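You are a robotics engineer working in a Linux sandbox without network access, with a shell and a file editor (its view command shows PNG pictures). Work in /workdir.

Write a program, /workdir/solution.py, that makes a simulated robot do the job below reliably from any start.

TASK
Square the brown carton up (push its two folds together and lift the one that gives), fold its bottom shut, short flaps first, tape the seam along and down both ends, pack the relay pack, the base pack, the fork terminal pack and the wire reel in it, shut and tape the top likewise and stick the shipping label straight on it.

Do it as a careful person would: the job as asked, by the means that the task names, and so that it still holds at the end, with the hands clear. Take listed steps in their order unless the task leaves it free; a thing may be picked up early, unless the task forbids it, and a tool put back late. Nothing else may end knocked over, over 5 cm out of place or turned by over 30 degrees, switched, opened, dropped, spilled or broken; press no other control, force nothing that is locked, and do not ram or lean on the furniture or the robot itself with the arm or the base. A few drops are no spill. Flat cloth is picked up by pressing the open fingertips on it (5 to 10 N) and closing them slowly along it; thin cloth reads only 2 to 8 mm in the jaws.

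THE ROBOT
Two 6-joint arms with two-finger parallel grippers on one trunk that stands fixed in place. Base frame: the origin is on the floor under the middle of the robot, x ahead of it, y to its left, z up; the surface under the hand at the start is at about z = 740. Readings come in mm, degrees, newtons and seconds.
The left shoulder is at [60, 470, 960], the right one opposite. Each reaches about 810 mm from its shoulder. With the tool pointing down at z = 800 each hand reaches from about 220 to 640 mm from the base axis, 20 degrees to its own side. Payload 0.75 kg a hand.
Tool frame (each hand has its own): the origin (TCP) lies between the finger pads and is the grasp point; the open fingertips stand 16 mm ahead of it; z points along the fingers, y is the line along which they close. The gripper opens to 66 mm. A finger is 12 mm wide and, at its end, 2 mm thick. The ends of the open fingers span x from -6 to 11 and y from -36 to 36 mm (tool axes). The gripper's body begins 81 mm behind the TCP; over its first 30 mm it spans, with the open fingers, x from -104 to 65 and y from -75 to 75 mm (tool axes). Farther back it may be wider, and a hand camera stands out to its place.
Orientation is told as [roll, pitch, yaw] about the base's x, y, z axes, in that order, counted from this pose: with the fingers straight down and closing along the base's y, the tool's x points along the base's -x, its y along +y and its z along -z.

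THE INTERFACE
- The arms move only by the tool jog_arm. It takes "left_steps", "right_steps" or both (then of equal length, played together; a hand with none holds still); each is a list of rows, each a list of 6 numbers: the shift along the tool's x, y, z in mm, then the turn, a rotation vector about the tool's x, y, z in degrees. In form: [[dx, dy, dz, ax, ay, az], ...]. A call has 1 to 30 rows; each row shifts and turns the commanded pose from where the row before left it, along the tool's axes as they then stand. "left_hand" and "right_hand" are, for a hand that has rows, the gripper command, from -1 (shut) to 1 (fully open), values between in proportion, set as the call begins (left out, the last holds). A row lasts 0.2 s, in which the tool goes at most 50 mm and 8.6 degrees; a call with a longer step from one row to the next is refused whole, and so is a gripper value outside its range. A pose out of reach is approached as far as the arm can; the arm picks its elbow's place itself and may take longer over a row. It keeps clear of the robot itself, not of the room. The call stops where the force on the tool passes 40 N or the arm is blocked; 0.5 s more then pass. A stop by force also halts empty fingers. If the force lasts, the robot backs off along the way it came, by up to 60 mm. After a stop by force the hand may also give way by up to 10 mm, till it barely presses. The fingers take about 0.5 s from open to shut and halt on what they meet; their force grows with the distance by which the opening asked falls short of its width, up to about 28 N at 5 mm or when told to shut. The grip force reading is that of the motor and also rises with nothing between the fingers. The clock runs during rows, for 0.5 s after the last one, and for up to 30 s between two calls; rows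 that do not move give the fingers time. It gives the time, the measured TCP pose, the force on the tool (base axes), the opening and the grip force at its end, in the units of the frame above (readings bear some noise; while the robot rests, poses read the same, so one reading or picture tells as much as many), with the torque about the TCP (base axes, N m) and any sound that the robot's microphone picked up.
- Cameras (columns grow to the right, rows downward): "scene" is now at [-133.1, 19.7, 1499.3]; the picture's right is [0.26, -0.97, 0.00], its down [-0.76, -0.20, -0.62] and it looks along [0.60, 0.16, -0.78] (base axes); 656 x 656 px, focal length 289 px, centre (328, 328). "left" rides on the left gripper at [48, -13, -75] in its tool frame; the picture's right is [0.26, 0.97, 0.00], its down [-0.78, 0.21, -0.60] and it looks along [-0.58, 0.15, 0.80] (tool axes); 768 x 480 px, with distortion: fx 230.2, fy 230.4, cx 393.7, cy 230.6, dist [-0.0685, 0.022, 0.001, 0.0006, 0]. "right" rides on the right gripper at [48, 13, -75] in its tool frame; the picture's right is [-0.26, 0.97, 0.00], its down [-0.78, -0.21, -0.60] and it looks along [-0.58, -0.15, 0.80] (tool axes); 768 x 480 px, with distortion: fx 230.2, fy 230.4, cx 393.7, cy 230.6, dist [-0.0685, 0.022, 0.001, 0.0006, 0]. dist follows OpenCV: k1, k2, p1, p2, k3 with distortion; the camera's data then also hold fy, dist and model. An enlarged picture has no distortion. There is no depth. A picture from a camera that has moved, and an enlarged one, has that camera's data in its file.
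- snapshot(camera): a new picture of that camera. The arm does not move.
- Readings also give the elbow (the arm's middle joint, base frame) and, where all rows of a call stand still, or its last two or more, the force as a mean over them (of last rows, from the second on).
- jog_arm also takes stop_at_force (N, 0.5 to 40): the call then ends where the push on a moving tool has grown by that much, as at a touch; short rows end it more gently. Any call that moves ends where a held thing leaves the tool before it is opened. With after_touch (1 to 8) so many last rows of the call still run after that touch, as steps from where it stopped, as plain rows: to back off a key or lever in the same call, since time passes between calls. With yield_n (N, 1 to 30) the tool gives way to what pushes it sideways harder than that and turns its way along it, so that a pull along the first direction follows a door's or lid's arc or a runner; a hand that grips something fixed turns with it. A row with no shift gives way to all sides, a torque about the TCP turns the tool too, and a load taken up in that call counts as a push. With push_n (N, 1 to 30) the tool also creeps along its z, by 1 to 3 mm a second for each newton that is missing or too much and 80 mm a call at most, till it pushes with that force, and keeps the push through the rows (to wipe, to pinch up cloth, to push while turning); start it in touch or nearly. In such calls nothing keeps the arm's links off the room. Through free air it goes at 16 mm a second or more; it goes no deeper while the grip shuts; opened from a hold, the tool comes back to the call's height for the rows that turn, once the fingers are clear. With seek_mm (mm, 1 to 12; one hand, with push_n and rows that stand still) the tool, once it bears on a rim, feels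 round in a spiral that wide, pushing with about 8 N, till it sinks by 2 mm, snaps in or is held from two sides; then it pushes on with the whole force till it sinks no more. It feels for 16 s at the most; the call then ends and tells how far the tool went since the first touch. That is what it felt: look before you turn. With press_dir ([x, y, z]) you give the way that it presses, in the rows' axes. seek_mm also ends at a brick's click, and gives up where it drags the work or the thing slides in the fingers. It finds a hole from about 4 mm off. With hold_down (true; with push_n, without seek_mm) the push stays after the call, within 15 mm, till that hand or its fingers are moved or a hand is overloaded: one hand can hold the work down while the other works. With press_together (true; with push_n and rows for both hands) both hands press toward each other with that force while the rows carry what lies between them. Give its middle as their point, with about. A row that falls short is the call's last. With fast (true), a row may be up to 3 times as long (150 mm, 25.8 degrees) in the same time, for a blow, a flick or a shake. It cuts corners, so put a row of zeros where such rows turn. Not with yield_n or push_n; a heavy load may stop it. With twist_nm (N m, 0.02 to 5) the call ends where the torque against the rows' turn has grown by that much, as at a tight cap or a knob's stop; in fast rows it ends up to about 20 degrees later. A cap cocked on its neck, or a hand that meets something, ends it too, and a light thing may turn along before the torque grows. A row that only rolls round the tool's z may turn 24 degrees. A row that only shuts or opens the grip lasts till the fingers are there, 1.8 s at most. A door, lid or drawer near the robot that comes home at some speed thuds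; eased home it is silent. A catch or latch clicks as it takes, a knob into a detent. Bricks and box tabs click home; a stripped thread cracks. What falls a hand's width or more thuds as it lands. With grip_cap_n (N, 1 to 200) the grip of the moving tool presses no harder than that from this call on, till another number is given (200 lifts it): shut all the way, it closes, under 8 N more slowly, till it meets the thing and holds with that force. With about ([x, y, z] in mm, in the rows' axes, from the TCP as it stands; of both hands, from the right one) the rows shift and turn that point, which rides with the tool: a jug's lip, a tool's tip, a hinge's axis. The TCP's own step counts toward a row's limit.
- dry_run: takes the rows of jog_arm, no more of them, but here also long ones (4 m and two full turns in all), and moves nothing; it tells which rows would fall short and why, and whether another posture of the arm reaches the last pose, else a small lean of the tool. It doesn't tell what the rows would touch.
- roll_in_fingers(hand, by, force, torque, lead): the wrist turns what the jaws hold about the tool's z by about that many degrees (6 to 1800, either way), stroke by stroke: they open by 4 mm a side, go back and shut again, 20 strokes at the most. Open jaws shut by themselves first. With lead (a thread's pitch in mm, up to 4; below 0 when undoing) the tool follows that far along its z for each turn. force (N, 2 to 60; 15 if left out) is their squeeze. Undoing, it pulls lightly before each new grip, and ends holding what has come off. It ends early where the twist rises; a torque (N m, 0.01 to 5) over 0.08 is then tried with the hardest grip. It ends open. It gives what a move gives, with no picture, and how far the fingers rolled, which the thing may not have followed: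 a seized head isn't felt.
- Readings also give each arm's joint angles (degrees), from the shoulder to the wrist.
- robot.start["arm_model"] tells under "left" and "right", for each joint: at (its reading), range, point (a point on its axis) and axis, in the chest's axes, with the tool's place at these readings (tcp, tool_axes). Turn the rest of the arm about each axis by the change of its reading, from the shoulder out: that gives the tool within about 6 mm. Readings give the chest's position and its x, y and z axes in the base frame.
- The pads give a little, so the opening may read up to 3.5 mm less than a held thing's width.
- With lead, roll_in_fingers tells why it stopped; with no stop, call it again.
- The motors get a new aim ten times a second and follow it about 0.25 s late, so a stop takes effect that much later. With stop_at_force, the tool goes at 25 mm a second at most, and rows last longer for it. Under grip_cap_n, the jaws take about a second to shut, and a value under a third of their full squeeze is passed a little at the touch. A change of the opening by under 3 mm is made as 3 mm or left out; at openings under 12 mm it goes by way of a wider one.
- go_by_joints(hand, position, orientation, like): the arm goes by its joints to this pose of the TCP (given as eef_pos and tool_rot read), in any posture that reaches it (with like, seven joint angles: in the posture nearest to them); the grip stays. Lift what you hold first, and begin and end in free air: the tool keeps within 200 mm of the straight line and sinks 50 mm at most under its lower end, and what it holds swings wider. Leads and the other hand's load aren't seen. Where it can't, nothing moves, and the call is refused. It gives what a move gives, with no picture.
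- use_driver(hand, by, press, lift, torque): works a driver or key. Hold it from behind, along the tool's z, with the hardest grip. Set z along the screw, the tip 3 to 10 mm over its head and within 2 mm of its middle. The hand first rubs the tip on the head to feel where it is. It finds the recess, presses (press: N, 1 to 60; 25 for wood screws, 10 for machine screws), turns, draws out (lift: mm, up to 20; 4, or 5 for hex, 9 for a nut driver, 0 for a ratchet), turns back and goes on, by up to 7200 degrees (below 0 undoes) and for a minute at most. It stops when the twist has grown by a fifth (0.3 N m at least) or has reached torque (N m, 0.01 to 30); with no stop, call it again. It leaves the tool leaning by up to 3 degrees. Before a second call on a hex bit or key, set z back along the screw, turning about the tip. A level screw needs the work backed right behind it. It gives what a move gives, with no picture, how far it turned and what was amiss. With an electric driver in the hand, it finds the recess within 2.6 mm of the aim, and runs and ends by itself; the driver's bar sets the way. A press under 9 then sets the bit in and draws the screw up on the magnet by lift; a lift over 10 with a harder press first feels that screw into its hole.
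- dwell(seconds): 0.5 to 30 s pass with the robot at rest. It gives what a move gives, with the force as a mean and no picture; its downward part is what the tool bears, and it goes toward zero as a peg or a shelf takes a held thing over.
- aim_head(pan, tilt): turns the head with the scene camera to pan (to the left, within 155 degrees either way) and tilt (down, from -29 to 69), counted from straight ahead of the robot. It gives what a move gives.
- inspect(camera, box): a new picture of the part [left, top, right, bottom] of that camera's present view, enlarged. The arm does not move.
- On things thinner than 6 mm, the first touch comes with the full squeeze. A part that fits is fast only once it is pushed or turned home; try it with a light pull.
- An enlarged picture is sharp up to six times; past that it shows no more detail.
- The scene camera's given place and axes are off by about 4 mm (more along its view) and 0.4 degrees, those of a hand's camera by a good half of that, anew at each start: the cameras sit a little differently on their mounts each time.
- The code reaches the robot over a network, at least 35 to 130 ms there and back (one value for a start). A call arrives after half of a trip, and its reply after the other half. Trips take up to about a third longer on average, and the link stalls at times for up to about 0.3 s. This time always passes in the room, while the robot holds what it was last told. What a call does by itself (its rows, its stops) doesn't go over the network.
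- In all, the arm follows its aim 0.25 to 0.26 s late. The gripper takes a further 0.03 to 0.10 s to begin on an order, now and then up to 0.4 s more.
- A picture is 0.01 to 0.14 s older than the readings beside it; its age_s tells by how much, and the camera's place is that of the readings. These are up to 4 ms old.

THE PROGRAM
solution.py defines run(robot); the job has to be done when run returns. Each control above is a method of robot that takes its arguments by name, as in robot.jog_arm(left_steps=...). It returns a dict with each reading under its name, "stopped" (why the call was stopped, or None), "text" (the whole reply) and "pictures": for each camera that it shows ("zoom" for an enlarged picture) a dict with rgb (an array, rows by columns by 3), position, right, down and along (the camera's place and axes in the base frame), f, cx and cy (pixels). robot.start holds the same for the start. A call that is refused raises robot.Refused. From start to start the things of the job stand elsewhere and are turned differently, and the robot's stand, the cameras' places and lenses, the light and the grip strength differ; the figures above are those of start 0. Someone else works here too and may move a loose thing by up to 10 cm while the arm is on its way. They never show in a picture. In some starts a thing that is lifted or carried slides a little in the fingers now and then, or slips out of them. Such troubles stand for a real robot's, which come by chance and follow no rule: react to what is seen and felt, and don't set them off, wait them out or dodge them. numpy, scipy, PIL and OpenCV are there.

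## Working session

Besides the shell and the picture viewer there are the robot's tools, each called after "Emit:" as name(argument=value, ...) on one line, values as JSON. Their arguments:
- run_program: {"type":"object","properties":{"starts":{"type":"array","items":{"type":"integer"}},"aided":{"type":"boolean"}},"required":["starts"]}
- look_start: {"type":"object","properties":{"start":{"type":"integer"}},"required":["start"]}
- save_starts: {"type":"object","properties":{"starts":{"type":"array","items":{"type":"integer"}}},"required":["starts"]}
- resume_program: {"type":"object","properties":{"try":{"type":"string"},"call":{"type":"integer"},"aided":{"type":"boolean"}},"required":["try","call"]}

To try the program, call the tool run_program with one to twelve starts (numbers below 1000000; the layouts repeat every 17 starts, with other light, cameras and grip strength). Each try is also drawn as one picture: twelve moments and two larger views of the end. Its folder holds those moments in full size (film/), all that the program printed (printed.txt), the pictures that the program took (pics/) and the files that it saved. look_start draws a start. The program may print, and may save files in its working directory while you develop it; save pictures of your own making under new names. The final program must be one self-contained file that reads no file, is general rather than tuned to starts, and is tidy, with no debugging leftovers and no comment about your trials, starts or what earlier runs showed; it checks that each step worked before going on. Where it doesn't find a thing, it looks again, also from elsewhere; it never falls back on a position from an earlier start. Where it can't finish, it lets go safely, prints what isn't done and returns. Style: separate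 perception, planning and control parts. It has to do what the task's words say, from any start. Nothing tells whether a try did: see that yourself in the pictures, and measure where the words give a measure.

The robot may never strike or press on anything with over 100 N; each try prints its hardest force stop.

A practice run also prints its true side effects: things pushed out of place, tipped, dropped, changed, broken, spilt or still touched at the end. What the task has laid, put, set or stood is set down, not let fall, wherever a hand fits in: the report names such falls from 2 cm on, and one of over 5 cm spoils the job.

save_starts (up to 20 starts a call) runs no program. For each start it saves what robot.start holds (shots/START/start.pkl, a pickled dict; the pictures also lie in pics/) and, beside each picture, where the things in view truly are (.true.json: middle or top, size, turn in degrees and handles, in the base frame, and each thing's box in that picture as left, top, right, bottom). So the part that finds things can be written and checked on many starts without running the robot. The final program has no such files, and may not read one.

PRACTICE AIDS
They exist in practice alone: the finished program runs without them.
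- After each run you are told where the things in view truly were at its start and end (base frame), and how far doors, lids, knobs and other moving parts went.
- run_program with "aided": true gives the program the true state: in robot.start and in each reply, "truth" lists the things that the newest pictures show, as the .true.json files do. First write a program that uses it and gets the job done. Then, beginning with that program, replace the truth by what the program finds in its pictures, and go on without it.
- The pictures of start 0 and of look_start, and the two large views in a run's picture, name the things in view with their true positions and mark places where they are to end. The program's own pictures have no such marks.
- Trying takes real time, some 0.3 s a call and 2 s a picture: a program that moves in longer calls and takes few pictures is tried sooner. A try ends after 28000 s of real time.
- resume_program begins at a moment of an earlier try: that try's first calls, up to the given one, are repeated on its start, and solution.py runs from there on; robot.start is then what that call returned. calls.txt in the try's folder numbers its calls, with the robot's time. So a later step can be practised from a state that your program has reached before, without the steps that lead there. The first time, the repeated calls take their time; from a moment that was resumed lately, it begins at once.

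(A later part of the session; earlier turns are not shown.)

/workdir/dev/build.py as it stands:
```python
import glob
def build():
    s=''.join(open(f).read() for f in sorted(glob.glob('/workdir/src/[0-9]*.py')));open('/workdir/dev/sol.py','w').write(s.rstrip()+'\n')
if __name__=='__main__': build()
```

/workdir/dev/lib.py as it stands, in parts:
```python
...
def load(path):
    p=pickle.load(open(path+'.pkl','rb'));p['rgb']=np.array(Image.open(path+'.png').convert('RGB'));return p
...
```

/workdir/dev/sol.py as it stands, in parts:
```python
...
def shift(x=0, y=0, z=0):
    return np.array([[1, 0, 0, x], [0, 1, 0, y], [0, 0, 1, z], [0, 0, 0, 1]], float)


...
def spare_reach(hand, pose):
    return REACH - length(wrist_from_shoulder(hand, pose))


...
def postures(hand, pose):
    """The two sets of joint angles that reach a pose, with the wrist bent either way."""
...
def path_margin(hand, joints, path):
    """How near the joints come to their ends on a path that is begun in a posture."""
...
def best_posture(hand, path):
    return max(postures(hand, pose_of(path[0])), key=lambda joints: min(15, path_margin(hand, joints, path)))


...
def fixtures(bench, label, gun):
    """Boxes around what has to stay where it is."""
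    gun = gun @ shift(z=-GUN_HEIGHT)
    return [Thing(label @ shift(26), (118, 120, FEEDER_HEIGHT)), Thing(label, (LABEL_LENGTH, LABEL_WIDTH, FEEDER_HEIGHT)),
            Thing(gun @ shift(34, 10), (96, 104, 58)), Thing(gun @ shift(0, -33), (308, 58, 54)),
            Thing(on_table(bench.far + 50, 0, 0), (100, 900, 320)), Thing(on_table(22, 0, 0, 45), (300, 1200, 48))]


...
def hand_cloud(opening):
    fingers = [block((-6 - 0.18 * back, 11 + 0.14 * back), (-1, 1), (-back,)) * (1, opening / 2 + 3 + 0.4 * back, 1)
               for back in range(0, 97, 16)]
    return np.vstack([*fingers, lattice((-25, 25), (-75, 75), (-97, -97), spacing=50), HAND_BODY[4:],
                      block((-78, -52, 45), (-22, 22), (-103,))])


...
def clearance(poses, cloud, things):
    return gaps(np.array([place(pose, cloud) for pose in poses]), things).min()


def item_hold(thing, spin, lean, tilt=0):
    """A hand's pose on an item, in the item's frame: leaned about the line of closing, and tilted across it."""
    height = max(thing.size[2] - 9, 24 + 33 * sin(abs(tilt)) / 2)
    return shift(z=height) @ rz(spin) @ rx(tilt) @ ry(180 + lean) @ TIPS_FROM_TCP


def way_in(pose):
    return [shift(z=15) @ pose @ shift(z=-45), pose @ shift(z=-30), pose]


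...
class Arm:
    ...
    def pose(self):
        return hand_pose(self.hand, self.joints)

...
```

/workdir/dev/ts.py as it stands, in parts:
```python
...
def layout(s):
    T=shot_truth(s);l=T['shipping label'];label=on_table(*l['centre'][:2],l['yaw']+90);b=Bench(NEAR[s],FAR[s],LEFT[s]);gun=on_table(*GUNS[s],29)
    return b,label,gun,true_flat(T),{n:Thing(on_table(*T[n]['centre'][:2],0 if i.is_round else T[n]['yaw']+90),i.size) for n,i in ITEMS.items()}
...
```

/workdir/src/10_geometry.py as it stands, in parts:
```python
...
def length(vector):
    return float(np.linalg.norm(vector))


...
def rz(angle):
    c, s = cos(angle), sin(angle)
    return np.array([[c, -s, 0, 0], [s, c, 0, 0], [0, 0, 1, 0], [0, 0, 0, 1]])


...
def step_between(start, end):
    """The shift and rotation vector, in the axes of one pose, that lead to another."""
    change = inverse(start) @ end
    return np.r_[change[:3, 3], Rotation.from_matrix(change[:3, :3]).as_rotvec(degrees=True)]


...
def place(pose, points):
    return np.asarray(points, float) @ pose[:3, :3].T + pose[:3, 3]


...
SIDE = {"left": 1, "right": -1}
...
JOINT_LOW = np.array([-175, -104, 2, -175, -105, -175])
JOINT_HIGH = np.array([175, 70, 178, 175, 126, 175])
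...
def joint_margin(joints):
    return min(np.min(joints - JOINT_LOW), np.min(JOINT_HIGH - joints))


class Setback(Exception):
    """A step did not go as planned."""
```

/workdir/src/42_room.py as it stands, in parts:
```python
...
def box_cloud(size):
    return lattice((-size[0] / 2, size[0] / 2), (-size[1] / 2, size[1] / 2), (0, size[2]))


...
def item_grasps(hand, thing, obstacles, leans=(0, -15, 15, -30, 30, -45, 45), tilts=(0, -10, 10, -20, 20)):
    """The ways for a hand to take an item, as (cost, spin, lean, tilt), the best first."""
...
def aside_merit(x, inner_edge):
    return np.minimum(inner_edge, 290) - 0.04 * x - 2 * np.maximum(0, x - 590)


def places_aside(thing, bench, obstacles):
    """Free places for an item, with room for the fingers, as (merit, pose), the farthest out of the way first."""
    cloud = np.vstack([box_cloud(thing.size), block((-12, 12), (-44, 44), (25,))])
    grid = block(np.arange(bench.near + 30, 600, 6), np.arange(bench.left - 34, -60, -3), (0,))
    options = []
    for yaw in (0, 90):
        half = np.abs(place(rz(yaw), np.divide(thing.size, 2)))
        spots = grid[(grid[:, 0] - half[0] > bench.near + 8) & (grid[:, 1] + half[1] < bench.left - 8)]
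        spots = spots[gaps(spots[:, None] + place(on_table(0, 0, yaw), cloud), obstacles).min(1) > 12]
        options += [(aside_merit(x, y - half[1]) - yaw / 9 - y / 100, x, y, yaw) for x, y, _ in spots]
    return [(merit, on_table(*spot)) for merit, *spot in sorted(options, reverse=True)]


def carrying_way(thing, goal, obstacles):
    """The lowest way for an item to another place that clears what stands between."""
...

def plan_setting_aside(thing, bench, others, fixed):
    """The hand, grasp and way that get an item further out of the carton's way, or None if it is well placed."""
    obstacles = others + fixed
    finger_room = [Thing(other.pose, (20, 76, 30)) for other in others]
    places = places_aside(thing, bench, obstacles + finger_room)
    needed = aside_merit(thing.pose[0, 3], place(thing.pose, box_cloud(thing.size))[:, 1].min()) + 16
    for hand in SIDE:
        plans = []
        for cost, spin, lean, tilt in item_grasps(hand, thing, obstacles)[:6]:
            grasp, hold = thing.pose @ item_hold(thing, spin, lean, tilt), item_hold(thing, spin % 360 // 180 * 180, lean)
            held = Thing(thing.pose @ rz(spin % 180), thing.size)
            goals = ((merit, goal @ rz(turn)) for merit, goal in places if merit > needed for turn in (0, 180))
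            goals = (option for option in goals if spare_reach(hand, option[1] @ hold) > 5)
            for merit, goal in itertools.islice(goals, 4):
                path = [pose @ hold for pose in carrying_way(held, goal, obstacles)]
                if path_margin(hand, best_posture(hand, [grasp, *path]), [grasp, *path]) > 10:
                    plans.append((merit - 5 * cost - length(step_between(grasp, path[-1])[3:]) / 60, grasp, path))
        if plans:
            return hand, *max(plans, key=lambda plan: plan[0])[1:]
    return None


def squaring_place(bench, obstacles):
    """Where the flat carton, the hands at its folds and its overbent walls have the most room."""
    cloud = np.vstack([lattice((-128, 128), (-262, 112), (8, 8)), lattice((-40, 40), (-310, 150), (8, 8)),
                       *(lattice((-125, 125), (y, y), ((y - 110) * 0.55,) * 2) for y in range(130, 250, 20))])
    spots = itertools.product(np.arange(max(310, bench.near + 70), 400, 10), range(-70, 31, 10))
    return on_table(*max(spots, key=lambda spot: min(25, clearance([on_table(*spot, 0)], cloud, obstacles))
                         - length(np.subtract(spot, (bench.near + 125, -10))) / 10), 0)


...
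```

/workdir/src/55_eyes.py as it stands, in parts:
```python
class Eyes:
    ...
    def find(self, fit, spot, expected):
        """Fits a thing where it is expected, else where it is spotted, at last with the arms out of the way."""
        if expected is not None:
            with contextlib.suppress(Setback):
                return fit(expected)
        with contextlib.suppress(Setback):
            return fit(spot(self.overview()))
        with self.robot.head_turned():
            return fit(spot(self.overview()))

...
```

View /workdir/v/a.png

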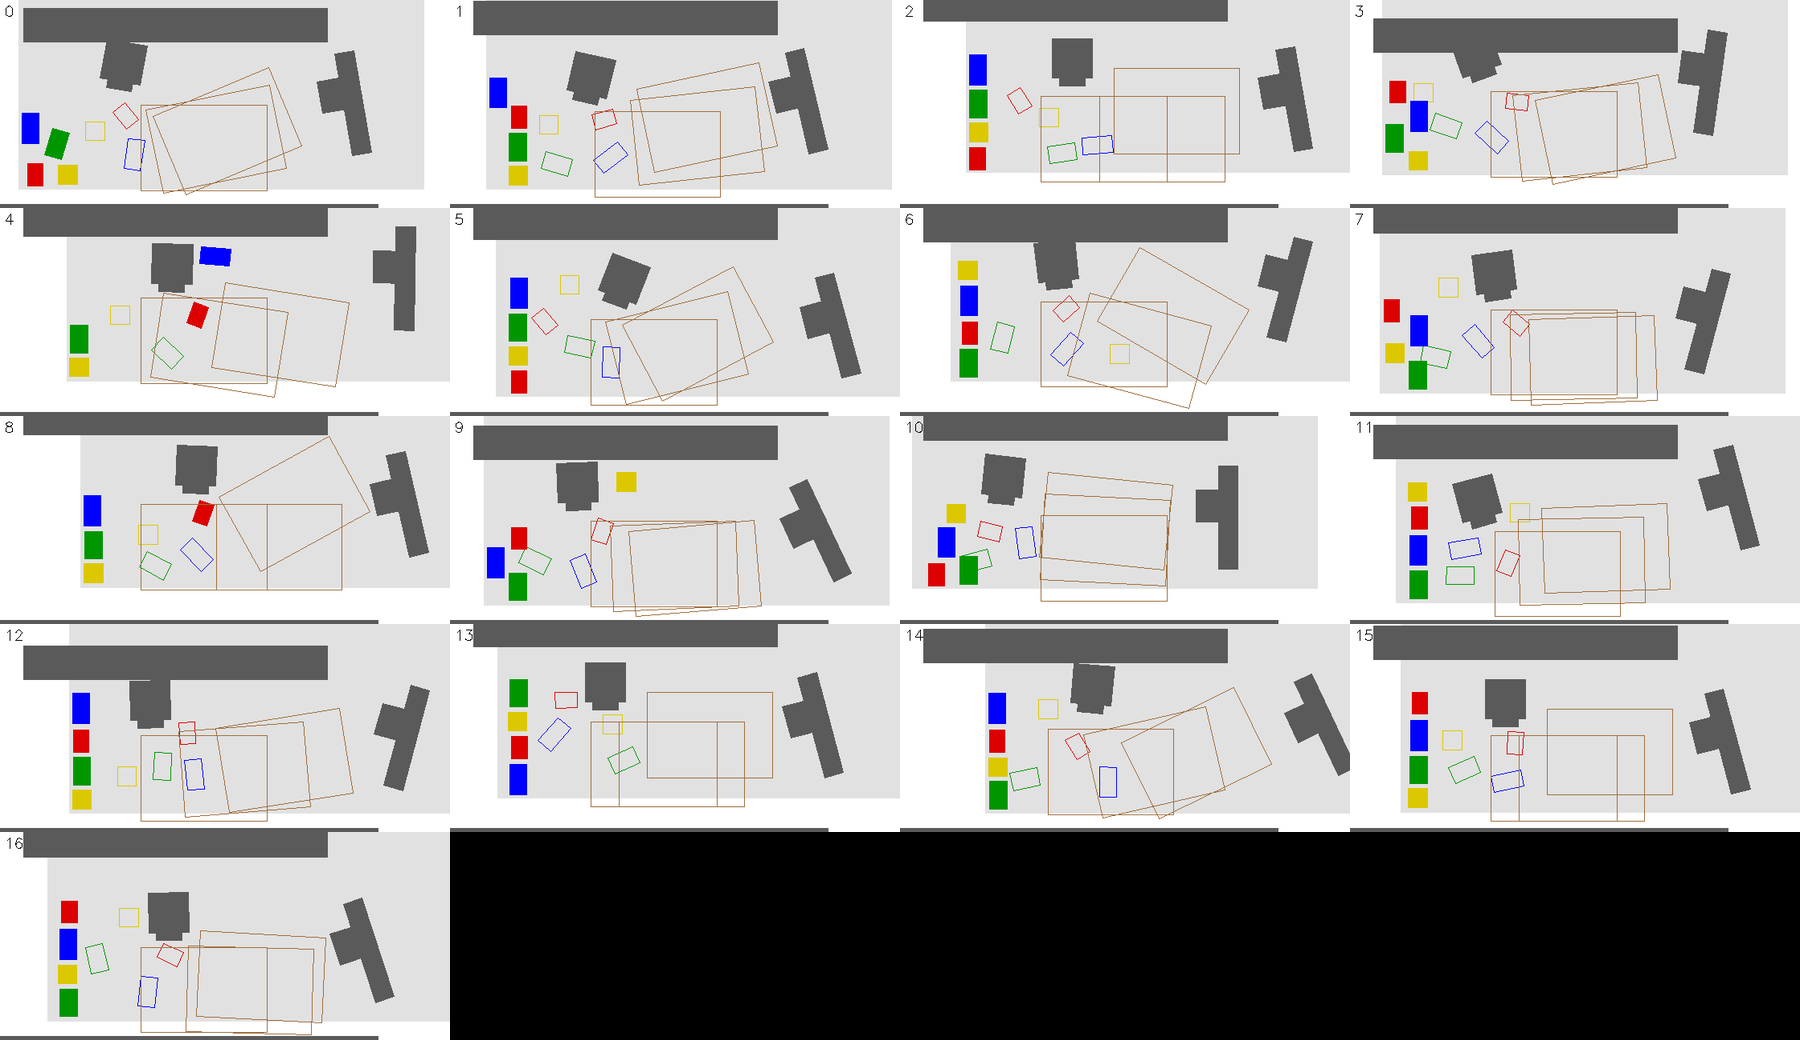

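```bash
cd /workdir/dev; cat > t1.py <<'E'
from ts import *
for s,n in ((4,'relay pack'),(9,'wire reel'),(8,'fork terminal pack')):
    b,label,gun,flat,items=layout(s);F=fixtures(b,label,gun);fl=Thing(flat@shift(y=-75),(254,372,12))
    st=pickle.load(open('staged.pkl','rb'))[s];t=st[n]
    O=[u for o,u in st.items() if o!=n]+F+[fl];o=[]
    for spin,lean,tilt in itertools.product(range(0,360,30 if ITEMS[n].is_round else 180),(0,-15,15,-30,30,-45,45),(0,-10,10,-20,20)):
        p=t.pose@item_hold(t,spin,lean,tilt)
        if spare_reach('right',p)>0: o.append((abs(lean)/15+abs(tilt)/5,spin,lean,tilt,round(spare_reach('right',p)),[np.int32(q) for q in postures('right',p)],round(clearance(way_in(p),hand_cloud(66),O))))
    print(s,n,*sorted(o,key=lambda a:a[0])[:3],sep='\n')
E
python3 t1.py
```

```text
4
relay pack
(5.0, 0, 45, 10, 6, [array([21, 67, 43, 49, 49, 85], dtype=int32), array([  21,   67,   43, -130,  -49,  -94], dtype=int32)], -1)
(5.0, 180, -45, -10, 6, [array([ 21,  67,  43,  49,  49, -94], dtype=int32), array([  21,   67,   43, -130,  -49,   85], dtype=int32)], -1)
(6.0, 0, 30, 20, 17, [array([ 26,  62,  50,  25,  37, 100], dtype=int32), array([  26,   62,   50, -154,  -37,  -79], dtype=int32)], 14)
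9
wire reel
(3.0, 30, -45, 0, 22, [array([ 44,  63,  53, -28,  22,  37], dtype=int32), array([  44,   63,   53,  151,  -22, -142], dtype=int32)], 37)
(3.0, 60, -45, 0, 17, [array([ 37,  64,  50,  36,  27, -49], dtype=int32), array([  37,   64,   50, -143,  -27,  130], dtype=int32)], 23)
(3.0, 210, 45, 0, 22, [array([  44,   63,   53,  -28,   22, -142], dtype=int32), array([ 44,  63,  53, 151, -22,  37], dtype=int32)], 14)
8
fork terminal pack
(0.0, 0, 0, 0, 8, [array([41, 61, 44,  0, 73, 61], dtype=int32), array([  41,   61,   44,  180,  -73, -118], dtype=int32)], 21)
(0.0, 180, 0, 0, 8, [array([  41,   61,   44,    0,   73, -118], dtype=int32), array([  41,   61,   44, -180,  -73,   61], dtype=int32)], 19)
(1.0, 0, -15, 0, 30, [array([ 46,  56,  57, -15,  61,  73], dtype=int32), array([  46,   56,   57,  164,  -61, -106], dtype=int32)], 33)
```

```bash
cd /workdir; python3 -c "
import pickle
s=pickle.load(open('shots/0/start.pkl','rb'))
m=s['arm_model']['right']
print(m.keys() if hasattr(m,'keys') else m)
for j in m['joints']: print(j['range'])
"; for r in 023 027 029; do echo == $r; cat runs/${r}_*/solution.py | head -70; done; cat dev/lib.py
```

```text
dict_keys(['at', 'range', 'point', 'axis', 'slides', 'tcp', 'tool_axes'])
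== 023
import sys; sys.path.insert(0,'/workdir/dev')
from lib import *
def run(robot):
    b=resumed(robot,'022',43)
    try:
        def two(K,back,tilt,lean=0):
            return {h:K@T((-100,s*111,0),rx(lean)@ry(tilt-90)@DOWN)@T((0,0,-back)) for h,s in (('left',1),('right',-1))}
        go=lambda L,**kw:go2(b,L,**kw)
        b.move(grip={'left':40,'right':40},wait=3,tag='open');go([two(T((350,-30,862),ry(90)),85,5)],tag='up');b.zoom(A(370,-30,880),450,'a0');b.carton()
        S=SF(b);print(S[:3,3],rpy(T(R=S[:3,:3]@DOWN)))
        def sh(a,r,tilt):
            return {h:S@tip((s*(110-r*cs(a)[1]),0,172+r*cs(a)[0]),axes((-s*cs(tilt)[0],0,-cs(tilt)[1]),x=(0,0,-1))) for h,s in (('left',1),('right',-1))}
        go([sh(-20,140,45),sh(-35,55,40)],grip={'left':0,'right':0},tag='pre')
        go([sh(a,45,40+a*.1) for a in range(0,91,15)],v=8,tag='90');b.zoom(A(370,-30,880),450,'a1')
        go([sh(a,45,50) for a in (105,120)],v=6,tag='120')
        go([sh(a,45,55) for a in (135,150)],v=6,tag='150');b.zoom(A(370,-30,880),450,'a2')
        go([sh(a,45,50) for a in (110,60,0)]+[sh(-45,120,45)],v=12);b.zoom(A(370,-30,880),450,'a3');b.carton()
    finally: b.save()
== 027
import sys; sys.path.insert(0,'/workdir/dev')
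from lib import *
def run(robot):
    b=resumed(robot,'023',57)
    try:
        def go(L,**kw):
            b.move(**{h:[l[h] for l in L] for h in L[-1]},**kw);print([b.truth[f'brown carton {h} bottom flap']['now'] for h in HANDS],b.truth['brown carton']['centre'])
        S=SF(b)
        def sh(x,z):
            return {h:S@tip((s*(111-x),-18,172+z),axes((-s*.14,-.26,-.96),x=(0,1,0))) for h,s in (('left',1),('right',-1))}
        go([{h:T((0,0,60))@b.cmd[h] for h in HANDS},sh(30,130),sh(30,15)]);
        for x,z in ((28,-10),(26,-25),(18,-28),(10,-28)):
            go([sh(x,z)],v=4,tag=f'{x} {z}')
        b.zoom(A(370,-30,880),450,'a0')
        go([sh(25,-20),sh(30,110)],v=10);b.zoom(A(370,-30,880),450,'a1');b.carton();print(b.n)
    finally: b.save()
== 029
import sys; sys.path.insert(0,'/workdir/dev')
from lib import *
def run(robot):
    b=resumed(robot,'027',60)
    try:
        go=lambda L,**kw:go2(b,L,**kw)
        S=SF(b)
        b.call('dwell',seconds=12);b.carton()
        go([{h:T((0,0,135))@b.cmd[h] for h in HANDS}])
        for i in range(2): b.call('dwell',seconds=15);b.carton()
        def pin(S,up):
            return {'left':S@T((50,-76,236+up),axes((-.5,0,-.86),x=(1,0,0))),'right':S@T((-50,76,236+up),axes((.1,0,-1),x=(-1,0,0)))}
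        go([pin(S,60),pin(S,0)],grip={'left':45,'right':45},v=15)
        b.move(grip={'left':0,'right':0},wait=3)
        S1=T((385,-50,740),rz(155))
        go([pin(S,35)]+[pin(interp(S,S1,t),35) for t in np.linspace(0,1,8)[1:]]+[pin(S1,3)],v=10,w=5)
        b.move(grip={'left':40,'right':40},wait=3);go([pin(S1,70)]);b.zoom(A(385,-50,880),450,'a0');S=SF(b);print(b.n)
        def R(s,t): return axes((0,-s*cs(t)[0],-cs(t)[1]),x=(0,0,-1))
        def lg(a,r,t): return {h:S@tip((15,s*(79-r*cs(a)[1]),184+r*cs(a)[0]),R(s,t)) for h,s in (('left',-1),('right',1))}
        go([lg(-25,150,45),lg(-30,65,30)],grip={'right':30,'left':55})
        go([lg(a,50,30+a*.1) for a in (0,20,40,60)],v=8,tag='60')
        go([lg(a,45,30+a*.1) for a in (75,90)],v=8,tag='90');b.zoom(A(385,-50,880),450,'a1')
        go([{'right':S@tip((15,45,172),R(1,40)),'left':S@tip((15,-25,196),R(-1,30))},{'right':S@tip((15,45,172),R(1,40)),'left':S@tip((15,14,196),R(-1,22))}],v=6,tag='over');b.zoom(A(385,-50,880),450,'a2')
        go([{'left':S@tip((15,14,168),R(-1,22))}],v=6,tag='press')
        go([{'right':S@tip((15,80,260),R(1,40))}]);b.zoom(A(385,-50,880),450,'a3');b.carton()
        b.move(right=T((350,-420,1050),DOWN));b.pic('right')
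        t=b.truth['red tape gun'];G=T(t['centre'],rz(t['yaw']))
        H0=T((-46,-17,-8),DOWN);H=T((-46,-17,-8),ry(-39)@DOWN)
        b.move(right=[G@T((0,0,90))@H0,G@H0],grip={'right':55},v=15)
        b.move(grip={'right':0},wait=6,grip_cap_n=14)
        b.move(right=G@T((0,0,220))@H0,v=10)
        b.move(grip={'right':0},wait=3,grip_cap_n=200);print(b.n)
    finally: b.save()
import numpy as np, pickle, time, math, cv2
from scipy.spatial.transform import Rotation as Ro
from PIL import Image
np.set_printoptions(precision=1,suppress=True,linewidth=180)
A=lambda *v: np.array(v,float)
HANDS=('left','right')
SH={'left':A(60,470,960),'right':A(60,-470,960)}
SG={'left':A(-1,1,1,-1,1,-1),'right':A(1,1,1,1,1,1)}
LO=A(-175,-104,2,-175,-105,-175);HI=A(175,70,178,175,126,175)
DOWN=np.diag([-1.,1,-1])
X,Y,Z=np.eye(3)
def unit(v): v=np.asarray(v,float); return v/np.linalg.norm(v)
def rv(v): return cv2.Rodrigues(np.radians(np.asarray(v,float)))[0]
def logr(R): return np.degrees(Ro.from_matrix(R).as_rotvec())
def rx(a): c,s=math.cos(math.radians(a)),math.sin(math.radians(a)); return np.array([[1,0,0],[0,c,-s],[0,s,c]])
def ry(a): c,s=math.cos(math.radians(a)),math.sin(math.radians(a)); return np.array([[c,0,s],[0,1,0],[-s,0,c]])
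def rz(a): c,s=math.cos(math.radians(a)),math.sin(math.radians(a)); return np.array([[c,-s,0],[s,c,0],[0,0,1]])
def T(p=(0,0,0),R=np.eye(3)):
    M=np.eye(4);M[:3,:3]=R;M[:3,3]=p;return M
def inv(M): return T(-M[:3,:3].T@M[:3,3],M[:3,:3].T)
def ap(M,P): return np.asarray(P,float)@M[:3,:3].T+M[:3,3]
def axes(z,y=None,x=None):
    z=unit(z)
    if y is not None:
        y=np.asarray(y,float);y=unit(y-z*(y@z));x=np.cross(y,z)
    else:
        x=np.asarray(x,float);x=unit(x-z*(x@z));y=np.cross(z,x)
    return np.column_stack([x,y,z])
def fk(h,q,all=False):
    q=np.asarray(q)*SG[h]
    R1=rz(q[0])@ry(q[1]);e=SH[h]+R1@A(59.55,0,300)
    R2=R1@ry(q[2]);w=e+R2@A(0,0,300)
    R=R2@rz(q[3])@ry(q[4])@rz(q[5])
    M=T(w+R@A(0,0,199.8),R)
    return (M,e,w) if all else M
def wrap(a): return (a+180)%360-180
def ik(h,M):
    w=M[:3,3]-M[:3,2]*199.8-SH[h]
    q0=math.degrees(math.atan2(w[1],w[0]));r=math.hypot(w[0],w[1]);d=math.hypot(r,w[2])
    L1=math.hypot(59.55,300);off=math.degrees(math.atan2(59.55,300))
    c=(d*d-L1*L1-300*300)/(2*L1*300)
    if abs(c)>1: return []
    b=math.acos(c)
    q1=math.degrees(math.atan2(r,w[2])-math.atan2(300*math.sin(b),L1+300*c))-off
    q2=math.degrees(b)+off
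    W=(rz(q0)@ry(q1+q2)).T@M[:3,:3]
    out=[]
    for s in (1,-1):
        q4=s*math.degrees(math.acos(np.clip(W[2,2],-1,1)))
        q3=math.degrees(math.atan2(s*W[1,2],s*W[0,2]));q5=math.degrees(math.atan2(s*W[2,1],-s*W[2,0]))
        out.append(A(q0,q1,q2,q3,q4,q5)*SG[h])
    return out
def margin(q): return min((q-LO).min(),(HI-q).min())
def interp(M0,M1,t):
    return T(M0[:3,3]*(1-t)+M1[:3,3]*t,M0[:3,:3]@rv(logr(M0[:3,:3].T@M1[:3,:3])*t))
def rpy(M): return Ro.from_matrix(M[:3,:3]@DOWN).as_euler('xyz',degrees=True)
def pose_of(r,h): return T(r[h+'_eef_pos'],Ro.from_euler('xyz',r[h+'_tool_rot'],degrees=True).as_matrix()@DOWN)
def q_of(r,h): return np.delete(np.array(r[h+'_joint angles'],float),2)
def camT(p): 
    R=np.column_stack([p['right'],p['down'],p['along']]);u,_,v=np.linalg.svd(R);return T(p['position'],u@v)
def project(p,P,C=None):
    Q=ap(inv(camT(p) if C is None else C),P);x=Q[...,0]/Q[...,2];y=Q[...,1]/Q[...,2]
    if 'dist' in p:
        k1,k2,p1,p2,k3=p['dist'];r2=x*x+y*y;g=1+k1*r2+k2*r2*r2+k3*r2**3
        x,y=x*g+2*p1*x*y+p2*(r2+2*x*x),y*g+p1*(r2+2*y*y)+2*p2*x*y
    return np.stack([x*p['f']+p['cx'],y*p.get('fy',p['f'])+p['cy']],-1)
def rays(p,uv,C=None):
    uv=np.asarray(uv,float).reshape(-1,1,2)
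    K=np.array([[p['f'],0,p['cx']],[0,p.get('fy',p['f']),p['cy']],[0,0,1]])
    n=cv2.undistortPointsIter(uv,K,np.array(p.get('dist',np.zeros(5)),float),None,None,(3,30,1e-6)).reshape(-1,2)
    C=camT(p) if C is None else C
    d=np.c_[n,np.ones(len(n))]@C[:3,:3].T
    return C[:3,3],d/np.linalg.norm(d,axis=1,keepdims=True)
def onplane(p,uv,z,C=None):
    o,d=rays(p,uv,C);return o+d*((z-o[2])/d[:,2])[:,None]

class Bot:
    def __init__(s,robot,cmd=None):
        s.robot=robot;s.r=robot.start;s.log=[];s.truth={};s.n=0;s.t0=time.time()
        s.cmd=cmd or {h:pose_of(s.r,h) for h in HANDS}
        s.take(s.r)
    def take(s,r):
        if 'left_eef_pos' in r: s.r=r
        for t in r.get('truth',[]) or []: s.truth[t['name']]=dict(t,n=s.n)
    def call(s,name,**kw):
        r=getattr(s.robot,name)(**kw);s.n+=1;s.take(r)
        s.log.append(dict(name=name,kw=kw,r={k:v for k,v in r.items() if k!='pictures'},cmd={h:m.copy() for h,m in s.cmd.items()}))
        return r
    def save(s): pickle.dump(s.log,open('log.pkl','wb'))
    def at(s,h): return pose_of(s.r,h)
    def q(s,h): return q_of(s.r,h)
    def f(s,h): return np.array(s.r[h+'_wrist_force'])
    def show(s,tag='',hands=HANDS):
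        for h in hands:
            M=s.at(h);C=s.cmd[h]
            print(f"#{s.n} {tag} t{s.r['clock']:.0f} {h[0]} p{M[:3,3]} e{M[:3,3]-C[:3,3]} re{logr(M[:3,:3]@C[:3,:3].T)} F{s.f(h)} o{s.r[h+'_opening']}")
    def play(s,paths,grip={},**kw):
        import re
        n=max(len(p) for p in paths.values());i=0;bad=0
        while i<n:
            a=dict(kw)
            for h,p in paths.items():
                rows=[]
                for j in range(i,min(n,i+30)):
                    M=p[min(j,len(p)-1)];D=inv(s.cmd[h])@M;s.cmd[h]=M
                    rows.append([float(v) for v in np.r_[D[:3,3],logr(D[:3,:3])]])
                a[h+'_steps']=rows
                if h in grip: a[h+'_hand']=float(np.clip(grip[h]/33-1,-1,1))
            r=s.call('jog_arm',**a)
            extra=[l for l in r['text'].split('\n') if not l.startswith(('left_','right_','chest','head','clock','stops so far','left joints','right joints'))]
            if extra: print('  !',s.n,extra)
            m=re.search(r'(left|right) hand out of reach.*?row (\d+)',r['text'])
            if r['stopped']:
                for h in HANDS: s.cmd[h]=s.at(h)
                s.log[-1]['cmd']={h:m.copy() for h,m in s.cmd.items()}
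                break
            if m:
                i+=int(m[2]);bad+=1
                for h,p in paths.items(): s.cmd[h]=p[min(i-1,len(p)-1)]
                h=m[1]
                try: goj(s,h,s.cmd[h])
                except Exception as e: print('goj',e);goj(s,h,s.at(h));break
                if bad>2: break
            else: i+=30
        return r
    def move(s,left=None,right=None,v=25,w=7,grip={},tag=None,wait=0,**kw):
        g={h:(m if isinstance(m,list) else [m]) for h,m in (('left',left),('right',right)) if m is not None}
        for h in grip: g.setdefault(h,[s.cmd[h]])
        paths={h:[] for h in g};cur={h:s.cmd[h] for h in g}
        for k in range(max(map(len,g.values()))):
            nx={h:g[h][min(k,len(g[h])-1)] for h in g}
            n=max(1,*[math.ceil(max(np.linalg.norm(nx[h][:3,3]-cur[h][:3,3])/v,np.linalg.norm(logr(cur[h][:3,:3].T@nx[h][:3,:3]))/w)-1e-6) for h in g])
            for h in g: paths[h]+=[interp(cur[h],nx[h],(j+1)/n) for j in range(n)]
            cur=nx
        for h in g: paths[h]+=[cur[h]]*wait
        r=s.play(paths,grip,**kw)
        if tag is not None: s.show(tag,list(g))
        return r
    def pic(s,cam,name=None):
        r=s.call('snapshot',camera=cam);p=r['pictures'][cam]
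        if name: s.keep(p,name,r)
        return p
    def keep(s,p,name,r):
        Image.fromarray(p['rgb']).save(name+'.png');pickle.dump(dict({k:v for k,v in p.items() if k!='rgb'},truth=r.get('truth'),r={k:v for k,v in s.r.items() if k!='pictures'}),open(name+'.pkl','wb'))
    def zoom(s,P,size,name=None):
        if not hasattr(s,'sc'): s.sc=s.robot.start['pictures'].get('scene') or s.pic('scene')
        u,v=project(s.sc,P);d=size/2*s.sc['f']/ap(inv(camT(s.sc)),P)[2]
        u=np.clip(u,d,656-d);v=np.clip(v,d,656-d)
        r=s.call('inspect',camera='scene',box=[int(u-d),int(v-d),int(u-d)+int(2*d),int(v-d)+int(2*d)]);p=r['pictures']['zoom']
        if name: s.keep(p,name,r)
        return p
    def carton(s):
        o=[]
        for k,t in s.truth.items():
            if k.startswith('brown carton') and t['n']==s.n:
                if 'now' in t: o.append(''.join(w[0] if w!='back' else 'k' for w in k.split()[2:])+f"={t['now']:.0f}")
                elif 'centre' in t: o.append(f"C{t['centre']} y{t['yaw']} t{t['tilt']}")
        print('   carton',' '.join(sorted(o)))
def load(path):
    p=pickle.load(open(path+'.pkl','rb'));p['rgb']=np.array(Image.open(path+'.png').convert('RGB'));return p
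def tip(p,R): return T(np.asarray(p,float)-R[:,2]*16,R)
def resumed(robot,run,call):
    import glob
    log=pickle.load(open(glob.glob(f'/workdir/runs/{run}*/log.pkl')[0],'rb'))[:call]
    b=Bot(robot,dict(log[-1]['cmd']));b.log=log;b.n=call
    for e in log: b.take(e['r'])
    b.take(robot.start)
    return b
cs=lambda a:(math.cos(math.radians(a)),math.sin(math.radians(a)))
def _cam(s):
    R=np.column_stack([(.26*s,.97,0),(-.78,.21*s,-.6),(-.58,.15*s,.8)]);u,_,v=np.linalg.svd(R);return T((48,-13*s,-75),u@v)
CAM={'left':_cam(1),'right':_cam(-1)}
HANDPTS=np.array([(0,36,16),(0,-36,16),(35,75,-81),(35,-75,-81),(-35,75,-81),(-35,-75,-81),(-104,22,-90),(-104,-22,-90),(-104,22,-135),(-104,-22,-135),(65,0,-81),(0,0,-240)],float)
def best_q(h,M,near):
    qs=[q for q in ik(h,M) if margin(q)>2]
    return min(qs,key=lambda q:np.abs(q-near).max()) if qs else None
def jpath(h,q0,q1,v=35,w=8):
    n=1
    while True:
        P=[fk(h,q0+(q1-q0)*i/n) for i in range(n+1)]
        D=[inv(a)@b for a,b in zip(P,P[1:])]
        k=max(max(np.linalg.norm(d[:3,3])/v,np.linalg.norm(logr(d[:3,:3]))/w) for d in D)
        k=max(k,np.abs(q1-q0).max()/n/12)
        if k<=1: return P[1:]
        n=max(n+1,int(n*k))
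def CF(b):
    t=b.truth['brown carton inside'];R=rz(t['yaw']+90);return T(A(*t['top'][:2],740)+R@A(44.5,0,0),R)
ROLLER=A(141.5,-52,0)
def gunpose(P,d,phi):
    c,s=cs(phi);d=unit(d);u=-Z*c+d*s;v=-Z*s-d*c;R=np.column_stack([u,v,np.cross(u,v)]);return T(P-R@ROLLER,R)
def hzoom(b,h,P,size,name):
    p=b.pic(h);u,v=project(p,P);d=max(20,size/2*p['f']/ap(inv(camT(p)),P)[2])
    u=np.clip(u,d,768-d);v=np.clip(v,d,480-d)
    r=b.call('inspect',camera=h,box=[int(u-d),int(v-d),int(u-d)+int(2*d),int(v-d)+int(2*d)]);p=r['pictures']['zoom']
    b.keep(p,name,r);return p
def goj(b,h,M,q=None):
    q=best_q(h,M,b.q(h)) if q is None else q
    r=b.call('go_by_joints',hand=h,position=[float(v) for v in M[:3,3]],orientation=[float(v) for v in rpy(M)],like=[float(v) for v in np.insert(q,2,0)]);b.cmd[h]=M
    b.log[-1]['cmd']={h:m.copy() for h,m in b.cmd.items()}
def SF(b):
    t=b.truth;g=lambda n:A(*t['brown carton '+n]['centre'])
    l,r=g('left wall'),g('right wall');d=l-r
    return T(A(*((l+r)/2)[:2],740),rz(math.degrees(math.atan2(d[1],d[0]))))
def go2(b,L,**kw):
    for h in L[-1]:
        for l in L:
            q=ik(h,l[h])
            if not q or margin(q[0])<1: print('unreach',h,q[:1]);break
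    b.move(**{h:[l[h] for l in L] for h in L[-1]},**kw);b.carton()
def BF(b):
    S=SF(b);return S if S[0,0]>0 else S@T(R=rz(180))Traceback (most recent call last):
  File "<string>", line 6, in <module>
    for j in m['joints']: print(j['range'])
             ~^^^^^^^^^^
KeyError: 'joints'
```

```bash
cd /workdir; python3 -c "
import pickle
s=pickle.load(open('shots/0/start.pkl','rb'))
print(s['arm_model']['right']['range'])
"
```

```text
[[-175.0, 175.0], [-104.0, 70.0], [0.0, 0.0], [2.0, 178.0], [-175.0, 175.0], [-105.0, 126.0], [-175.0, 175.0]]
```

```bash
cd /workdir; python3 - <<'E'
import re
def sub(f,a,b):
    s=open(f).read();assert a in s,(f,a);open(f,'w').write(s.replace(a,b))
sub('src/10_geometry.py','''    return min(np.min(joints - JOINT_LOW), np.min(JOINT_HIGH - joints))''','''    """How far the joints are from their ends; a degree of the shoulder counts threefold, as it moves the hand most."""
    return np.min(np.minimum(joints - JOINT_LOW, JOINT_HIGH - joints) * (1, 3, 1, 1, 1, 1))''')
s=open('src/42_room.py').read()
a=s.index('def plan_setting_aside');b=s.index('def squaring_place')
s=s[:a]+'''def plan_setting_aside(thing, bench, others, fixed):
    """The hand, grasp and way that get an item further out of the carton's way, or None if it is well placed."""
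    obstacles = others + fixed
    finger_room = [Thing(other.pose, (20, 76, 30)) for other in others]
    needed = aside_merit(thing.pose[0, 3], place(thing.pose, box_cloud(thing.size))[:, 1].min()) + 16
    places = [(merit, goal @ rz(turn)) for merit, goal in places_aside(thing, bench, obstacles + finger_room)
              if merit > needed for turn in (0, 180)]
    if not places:
        return None
    grasps = sorted((cost + 2.5 * (hand == "right"), hand, *angles)
                    for hand in SIDE for cost, *angles in item_grasps(hand, thing, obstacles)[:6])
    plans = []
    for cost, hand, spin, lean, tilt in grasps:
        grasp, hold = thing.pose @ item_hold(thing, spin, lean, tilt), item_hold(thing, spin // 180 * 180, lean)
        held = Thing(thing.pose @ rz(spin % 180), thing.size)
        goals = (option for option in places if hand == grasps[0][1] and spare_reach(hand, option[1] @ hold) > 12)
        for merit, goal in itertools.islice(goals, 4):
            path = [pose @ hold for pose in carrying_way(held, goal, obstacles)]
            if path_margin(hand, best_posture(hand, [grasp, *path]), [grasp, *path]) > 10:
                plans.append((merit - 5 * cost - length(step_between(grasp, path[-1])[3:]) / 60, hand, grasp, path))
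    if not plans and needed < 160:
        raise Setback("no hand can take an item out of the way")
    return max(plans, key=lambda plan: plan[0])[1:] if plans else None


'''+s[b:]
s=s.replace("np.arange(bench.near + 30, 600, 6), np.arange(bench.left - 34, -60, -3)","np.arange(bench.near + 36, 600, 6), np.arange(bench.left - 38, -60, -4)").replace("bench.near + 8)","bench.near + 14)").replace("bench.left - 8)","bench.left - 12)")
open('src/42_room.py','w').write(s)
sub('src/55_eyes.py','at last with the arms out of the way','at last with the head turned')
E
cd dev; python3 ts.py
```

```text
0 wire/l0 fork/l0 rela/l0 [340. -10.] 47 12s
1 wire/l0 base/l0 fork/l20 rela/l0 [320. -20.] 16 12s
2 fork/l0 wire/l0 base/l0 rela/l15 [366. -10.] 30 8s
3 wire/l0 base/l0 rela/l0 fork/l15 [380. -10.] 44 10s
4 wire/l0 base/l0 fork/r30 fork/l0 rela/r48 rela/l0 [374. -10.] 16 12s
5 fork/l0 wire/l0 base/l0 rela/l0 [320. -10.] 21 10s
6 base/l0 fork/l15 rela/l0 wire/l30 [374. -10.] 18 10s
7 base/l0 wire/l0 rela/l0 fork/l0 [350. -10.] 26 12s
8 wire/l0 base/l0 rela/l10 fork/r30 fork/l15 [390. -20.] 7 9s
9 base/l0 rela/l0 fork/l0 wire/r45 wire/l0 [340. -10.] 33 15s
10 base/l0 fork/l0 rela/l0 [356. -10.] 66 9s
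11 base/l15 rela/l0 fork/l0 wire/l18 [310. -20.] 21 10s
12 wire/l0 base/l0 fork/r30 fork/l0 rela/l15 [320. -10.] 16 10s
13 rela/l0 fork/l0 wire/l15 base/l0 [362. -10.] 26 9s
14 base/l0 wire/l15 fork/l10 rela/l30 [340. -30.] 41 7s
15 wire/l0 base/l0 rela/l0 fork/l0 [320. -10.] 22 10s
16 base/l0 wire/l0 rela/l0 fork/l25 [310. -10.] 14 10s
```

View /workdir/v/a.png

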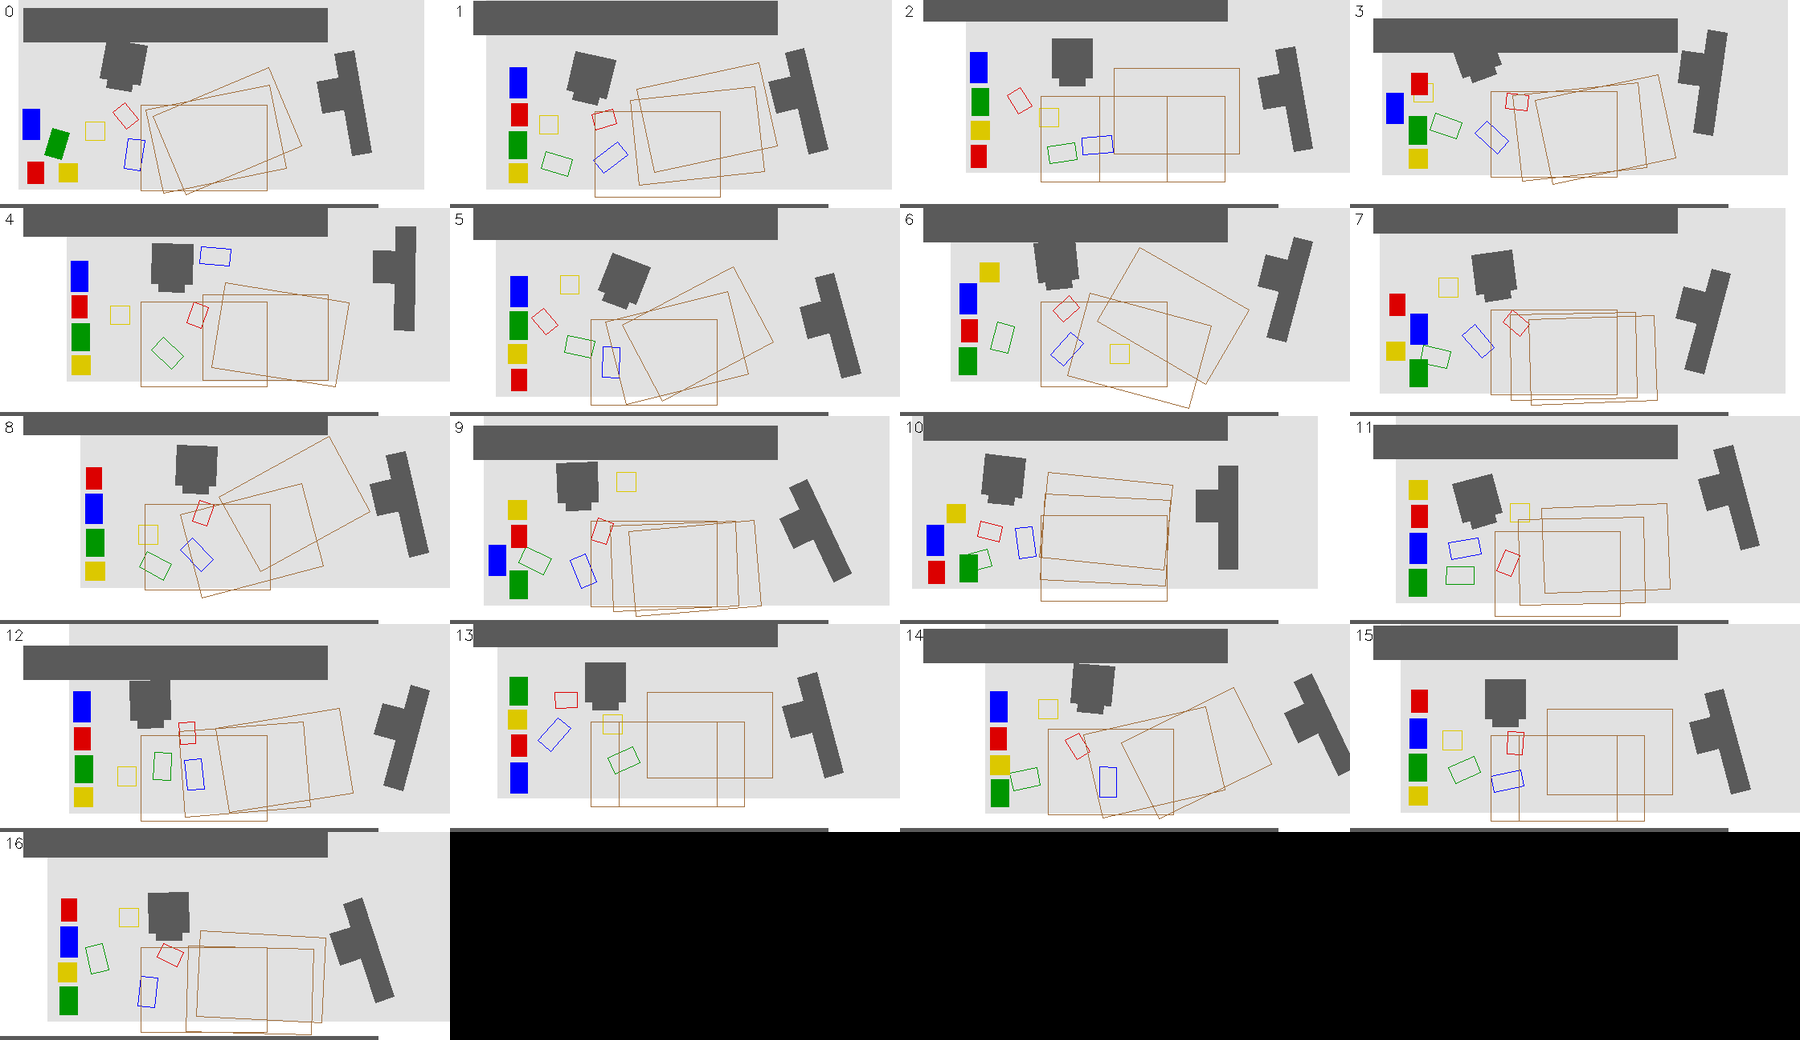

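```bash
cd /workdir; python3 dev/build.py; cat > solution.py <<'E'
import sys; sys.path.insert(0,'/workdir/dev'); import h
def run(robot): h.go(robot, until=3, setbacks=2)
E
```

```text
(no output)
```

Emit:
run_program(starts=[10], aided=true)

```text
start 10: the program ran to its end; ended at 302 s after 174 calls; force stops 2, the hardest at 40 N; side effects: none; picture: runs/063_start10/film.png
truly, at the start (base frame, mm): brown carton middle [475.0, -16.0, 742.0], turned -96.0 degrees; relay pack middle [403.0, 147.0, 759.0], turned -83.0 degrees; brown carton inside top [430.0, -11.0, 818.0], turned -96.0 degrees; base pack middle [348.0, 294.0, 757.0], turned -166.0 degrees; fork terminal pack middle [436.0, 254.0, 755.0], turned -13.0 degrees; wire reel middle [490.0, 353.0, 758.0], turned 61.0 degrees; shipping label middle [575.0, 216.0, 815.0], turned -96.0 degrees; brown carton front bottom flap middle [386.0, -6.0, 742.0], turned to 0.0 degrees (shut 90.0, open 0.0); brown carton left bottom flap middle [394.0, 28.0, 748.0], turned to 0.0 degrees (shut 90.0, open 0.0); brown carton back bottom flap middle [371.0, -156.0, 751.0], turned to 0.0 degrees (shut 90.0, open 0.0); brown carton left wall middle [479.0, 19.0, 748.0], turned to 2.0 degrees (shut 90.0, open 0.0); brown carton back wall middle [459.0, -165.0, 751.0], turned to 178.0 degrees (shut 90.0, open 0.0); label feeder middle [601.0, 214.0, 777.0], turned -96.0 degrees; brown carton left top flap middle [563.0, 10.0, 748.0], turned to 0.0 degrees (shut 90.0, open 0.0); brown carton front top flap middle [563.0, -25.0, 742.0], turned to 0.0 degrees (shut 90.0, open 0.0); brown carton back top flap middle [547.0, -174.0, 751.0], turned to 0.0 degrees (shut 90.0, open 0.0)
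truly, at the end (base frame, mm): brown carton middle [372.0, -6.0, 742.0], turned -93.0 degrees; relay pack middle [403.0, 384.0, 759.0], turned -90.0 degrees; brown carton inside top [327.0, -4.0, 818.0], turned -93.0 degrees; base pack middle [321.0, 319.0, 757.0], turned -90.0 degrees; fork terminal pack middle [313.0, 414.0, 755.0], turned -89.0 degrees; wire reel middle [490.0, 353.0, 758.0], turned 61.0 degrees; shipping label middle [575.0, 216.0, 815.0], turned -96.0 degrees; brown carton right wall middle [362.0, -191.0, 744.0], turned to 2.0 degrees (shut 90.0, open 0.0); brown carton left wall middle [373.0, 29.0, 748.0], turned to 2.0 degrees (shut 90.0, open 0.0); brown carton left bottom flap middle [289.0, 33.0, 748.0], turned to 0.0 degrees (shut 90.0, open 0.0); brown carton left top flap middle [458.0, 24.0, 748.0], turned to 0.0 degrees (shut 90.0, open 0.0); brown carton back wall middle [364.0, -156.0, 751.0], turned to 178.0 degrees (shut 90.0, open 0.0); brown carton back bottom flap middle [275.0, -151.0, 751.0], turned to 0.0 degrees (shut 90.0, open 0.0); brown carton back top flap middle [453.0, -160.0, 751.0], turned to 0.0 degrees (shut 90.0, open 0.0); brown carton front bottom flap middle [283.0, -2.0, 742.0], turned to 0.1 degrees (shut 90.0, open 0.0); brown carton front top flap middle [460.0, -11.0, 742.0], turned to 0.1 degrees (shut 90.0, open 0.0)
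truly, parts that move: brown carton front bottom flap turns from 90 (shut) to 0 (open) degrees: 0 at the start, 0 to 0.1 on the way, 0.1 at the end; brown carton left bottom flap turns from 90 (shut) to 0 (open) degrees: 0 at the start, 0 to 0 on the way, 0 at the end; brown carton back bottom flap turns from 90 (shut) to 0 (open) degrees: 0 at the start, 0 to 0 on the way, 0 at the end; brown carton left wall turns from 90 (shut) to 0 (open) degrees: 2 at the start, 2 to 2 on the way, 2 at the end; brown carton back wall turns from 90 (shut) to 0 (open) degrees: 178 at the start, 178 to 178 on the way, 178 at the end; brown carton left top flap turns from 90 (shut) to 0 (open) degrees: 0 at the start, 0 to 0 on the way, 0 at the end; brown carton front top flap turns from 90 (shut) to 0 (open) degrees: 0 at the start, 0 to 0.1 on the way, 0.1 at the end; brown carton back top flap turns from 90 (shut) to 0 (open) degrees: 0 at the start, 0 to 0 on the way, 0 at the end
setback 117 the relay pack was moved make_room:1275 take_item:1257
setback 161 a hand met something in its way square_up:1307 lift_fold:1325 move:1069
setback 174 a hand met something in its way square_up:1307 lift_fold:1325 move:1069
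GAVE UP squaring the carton up 
0:0, 1:81,95,110,121,134, 2:140,145,150,155, 3:156,169, end 174 219s
```

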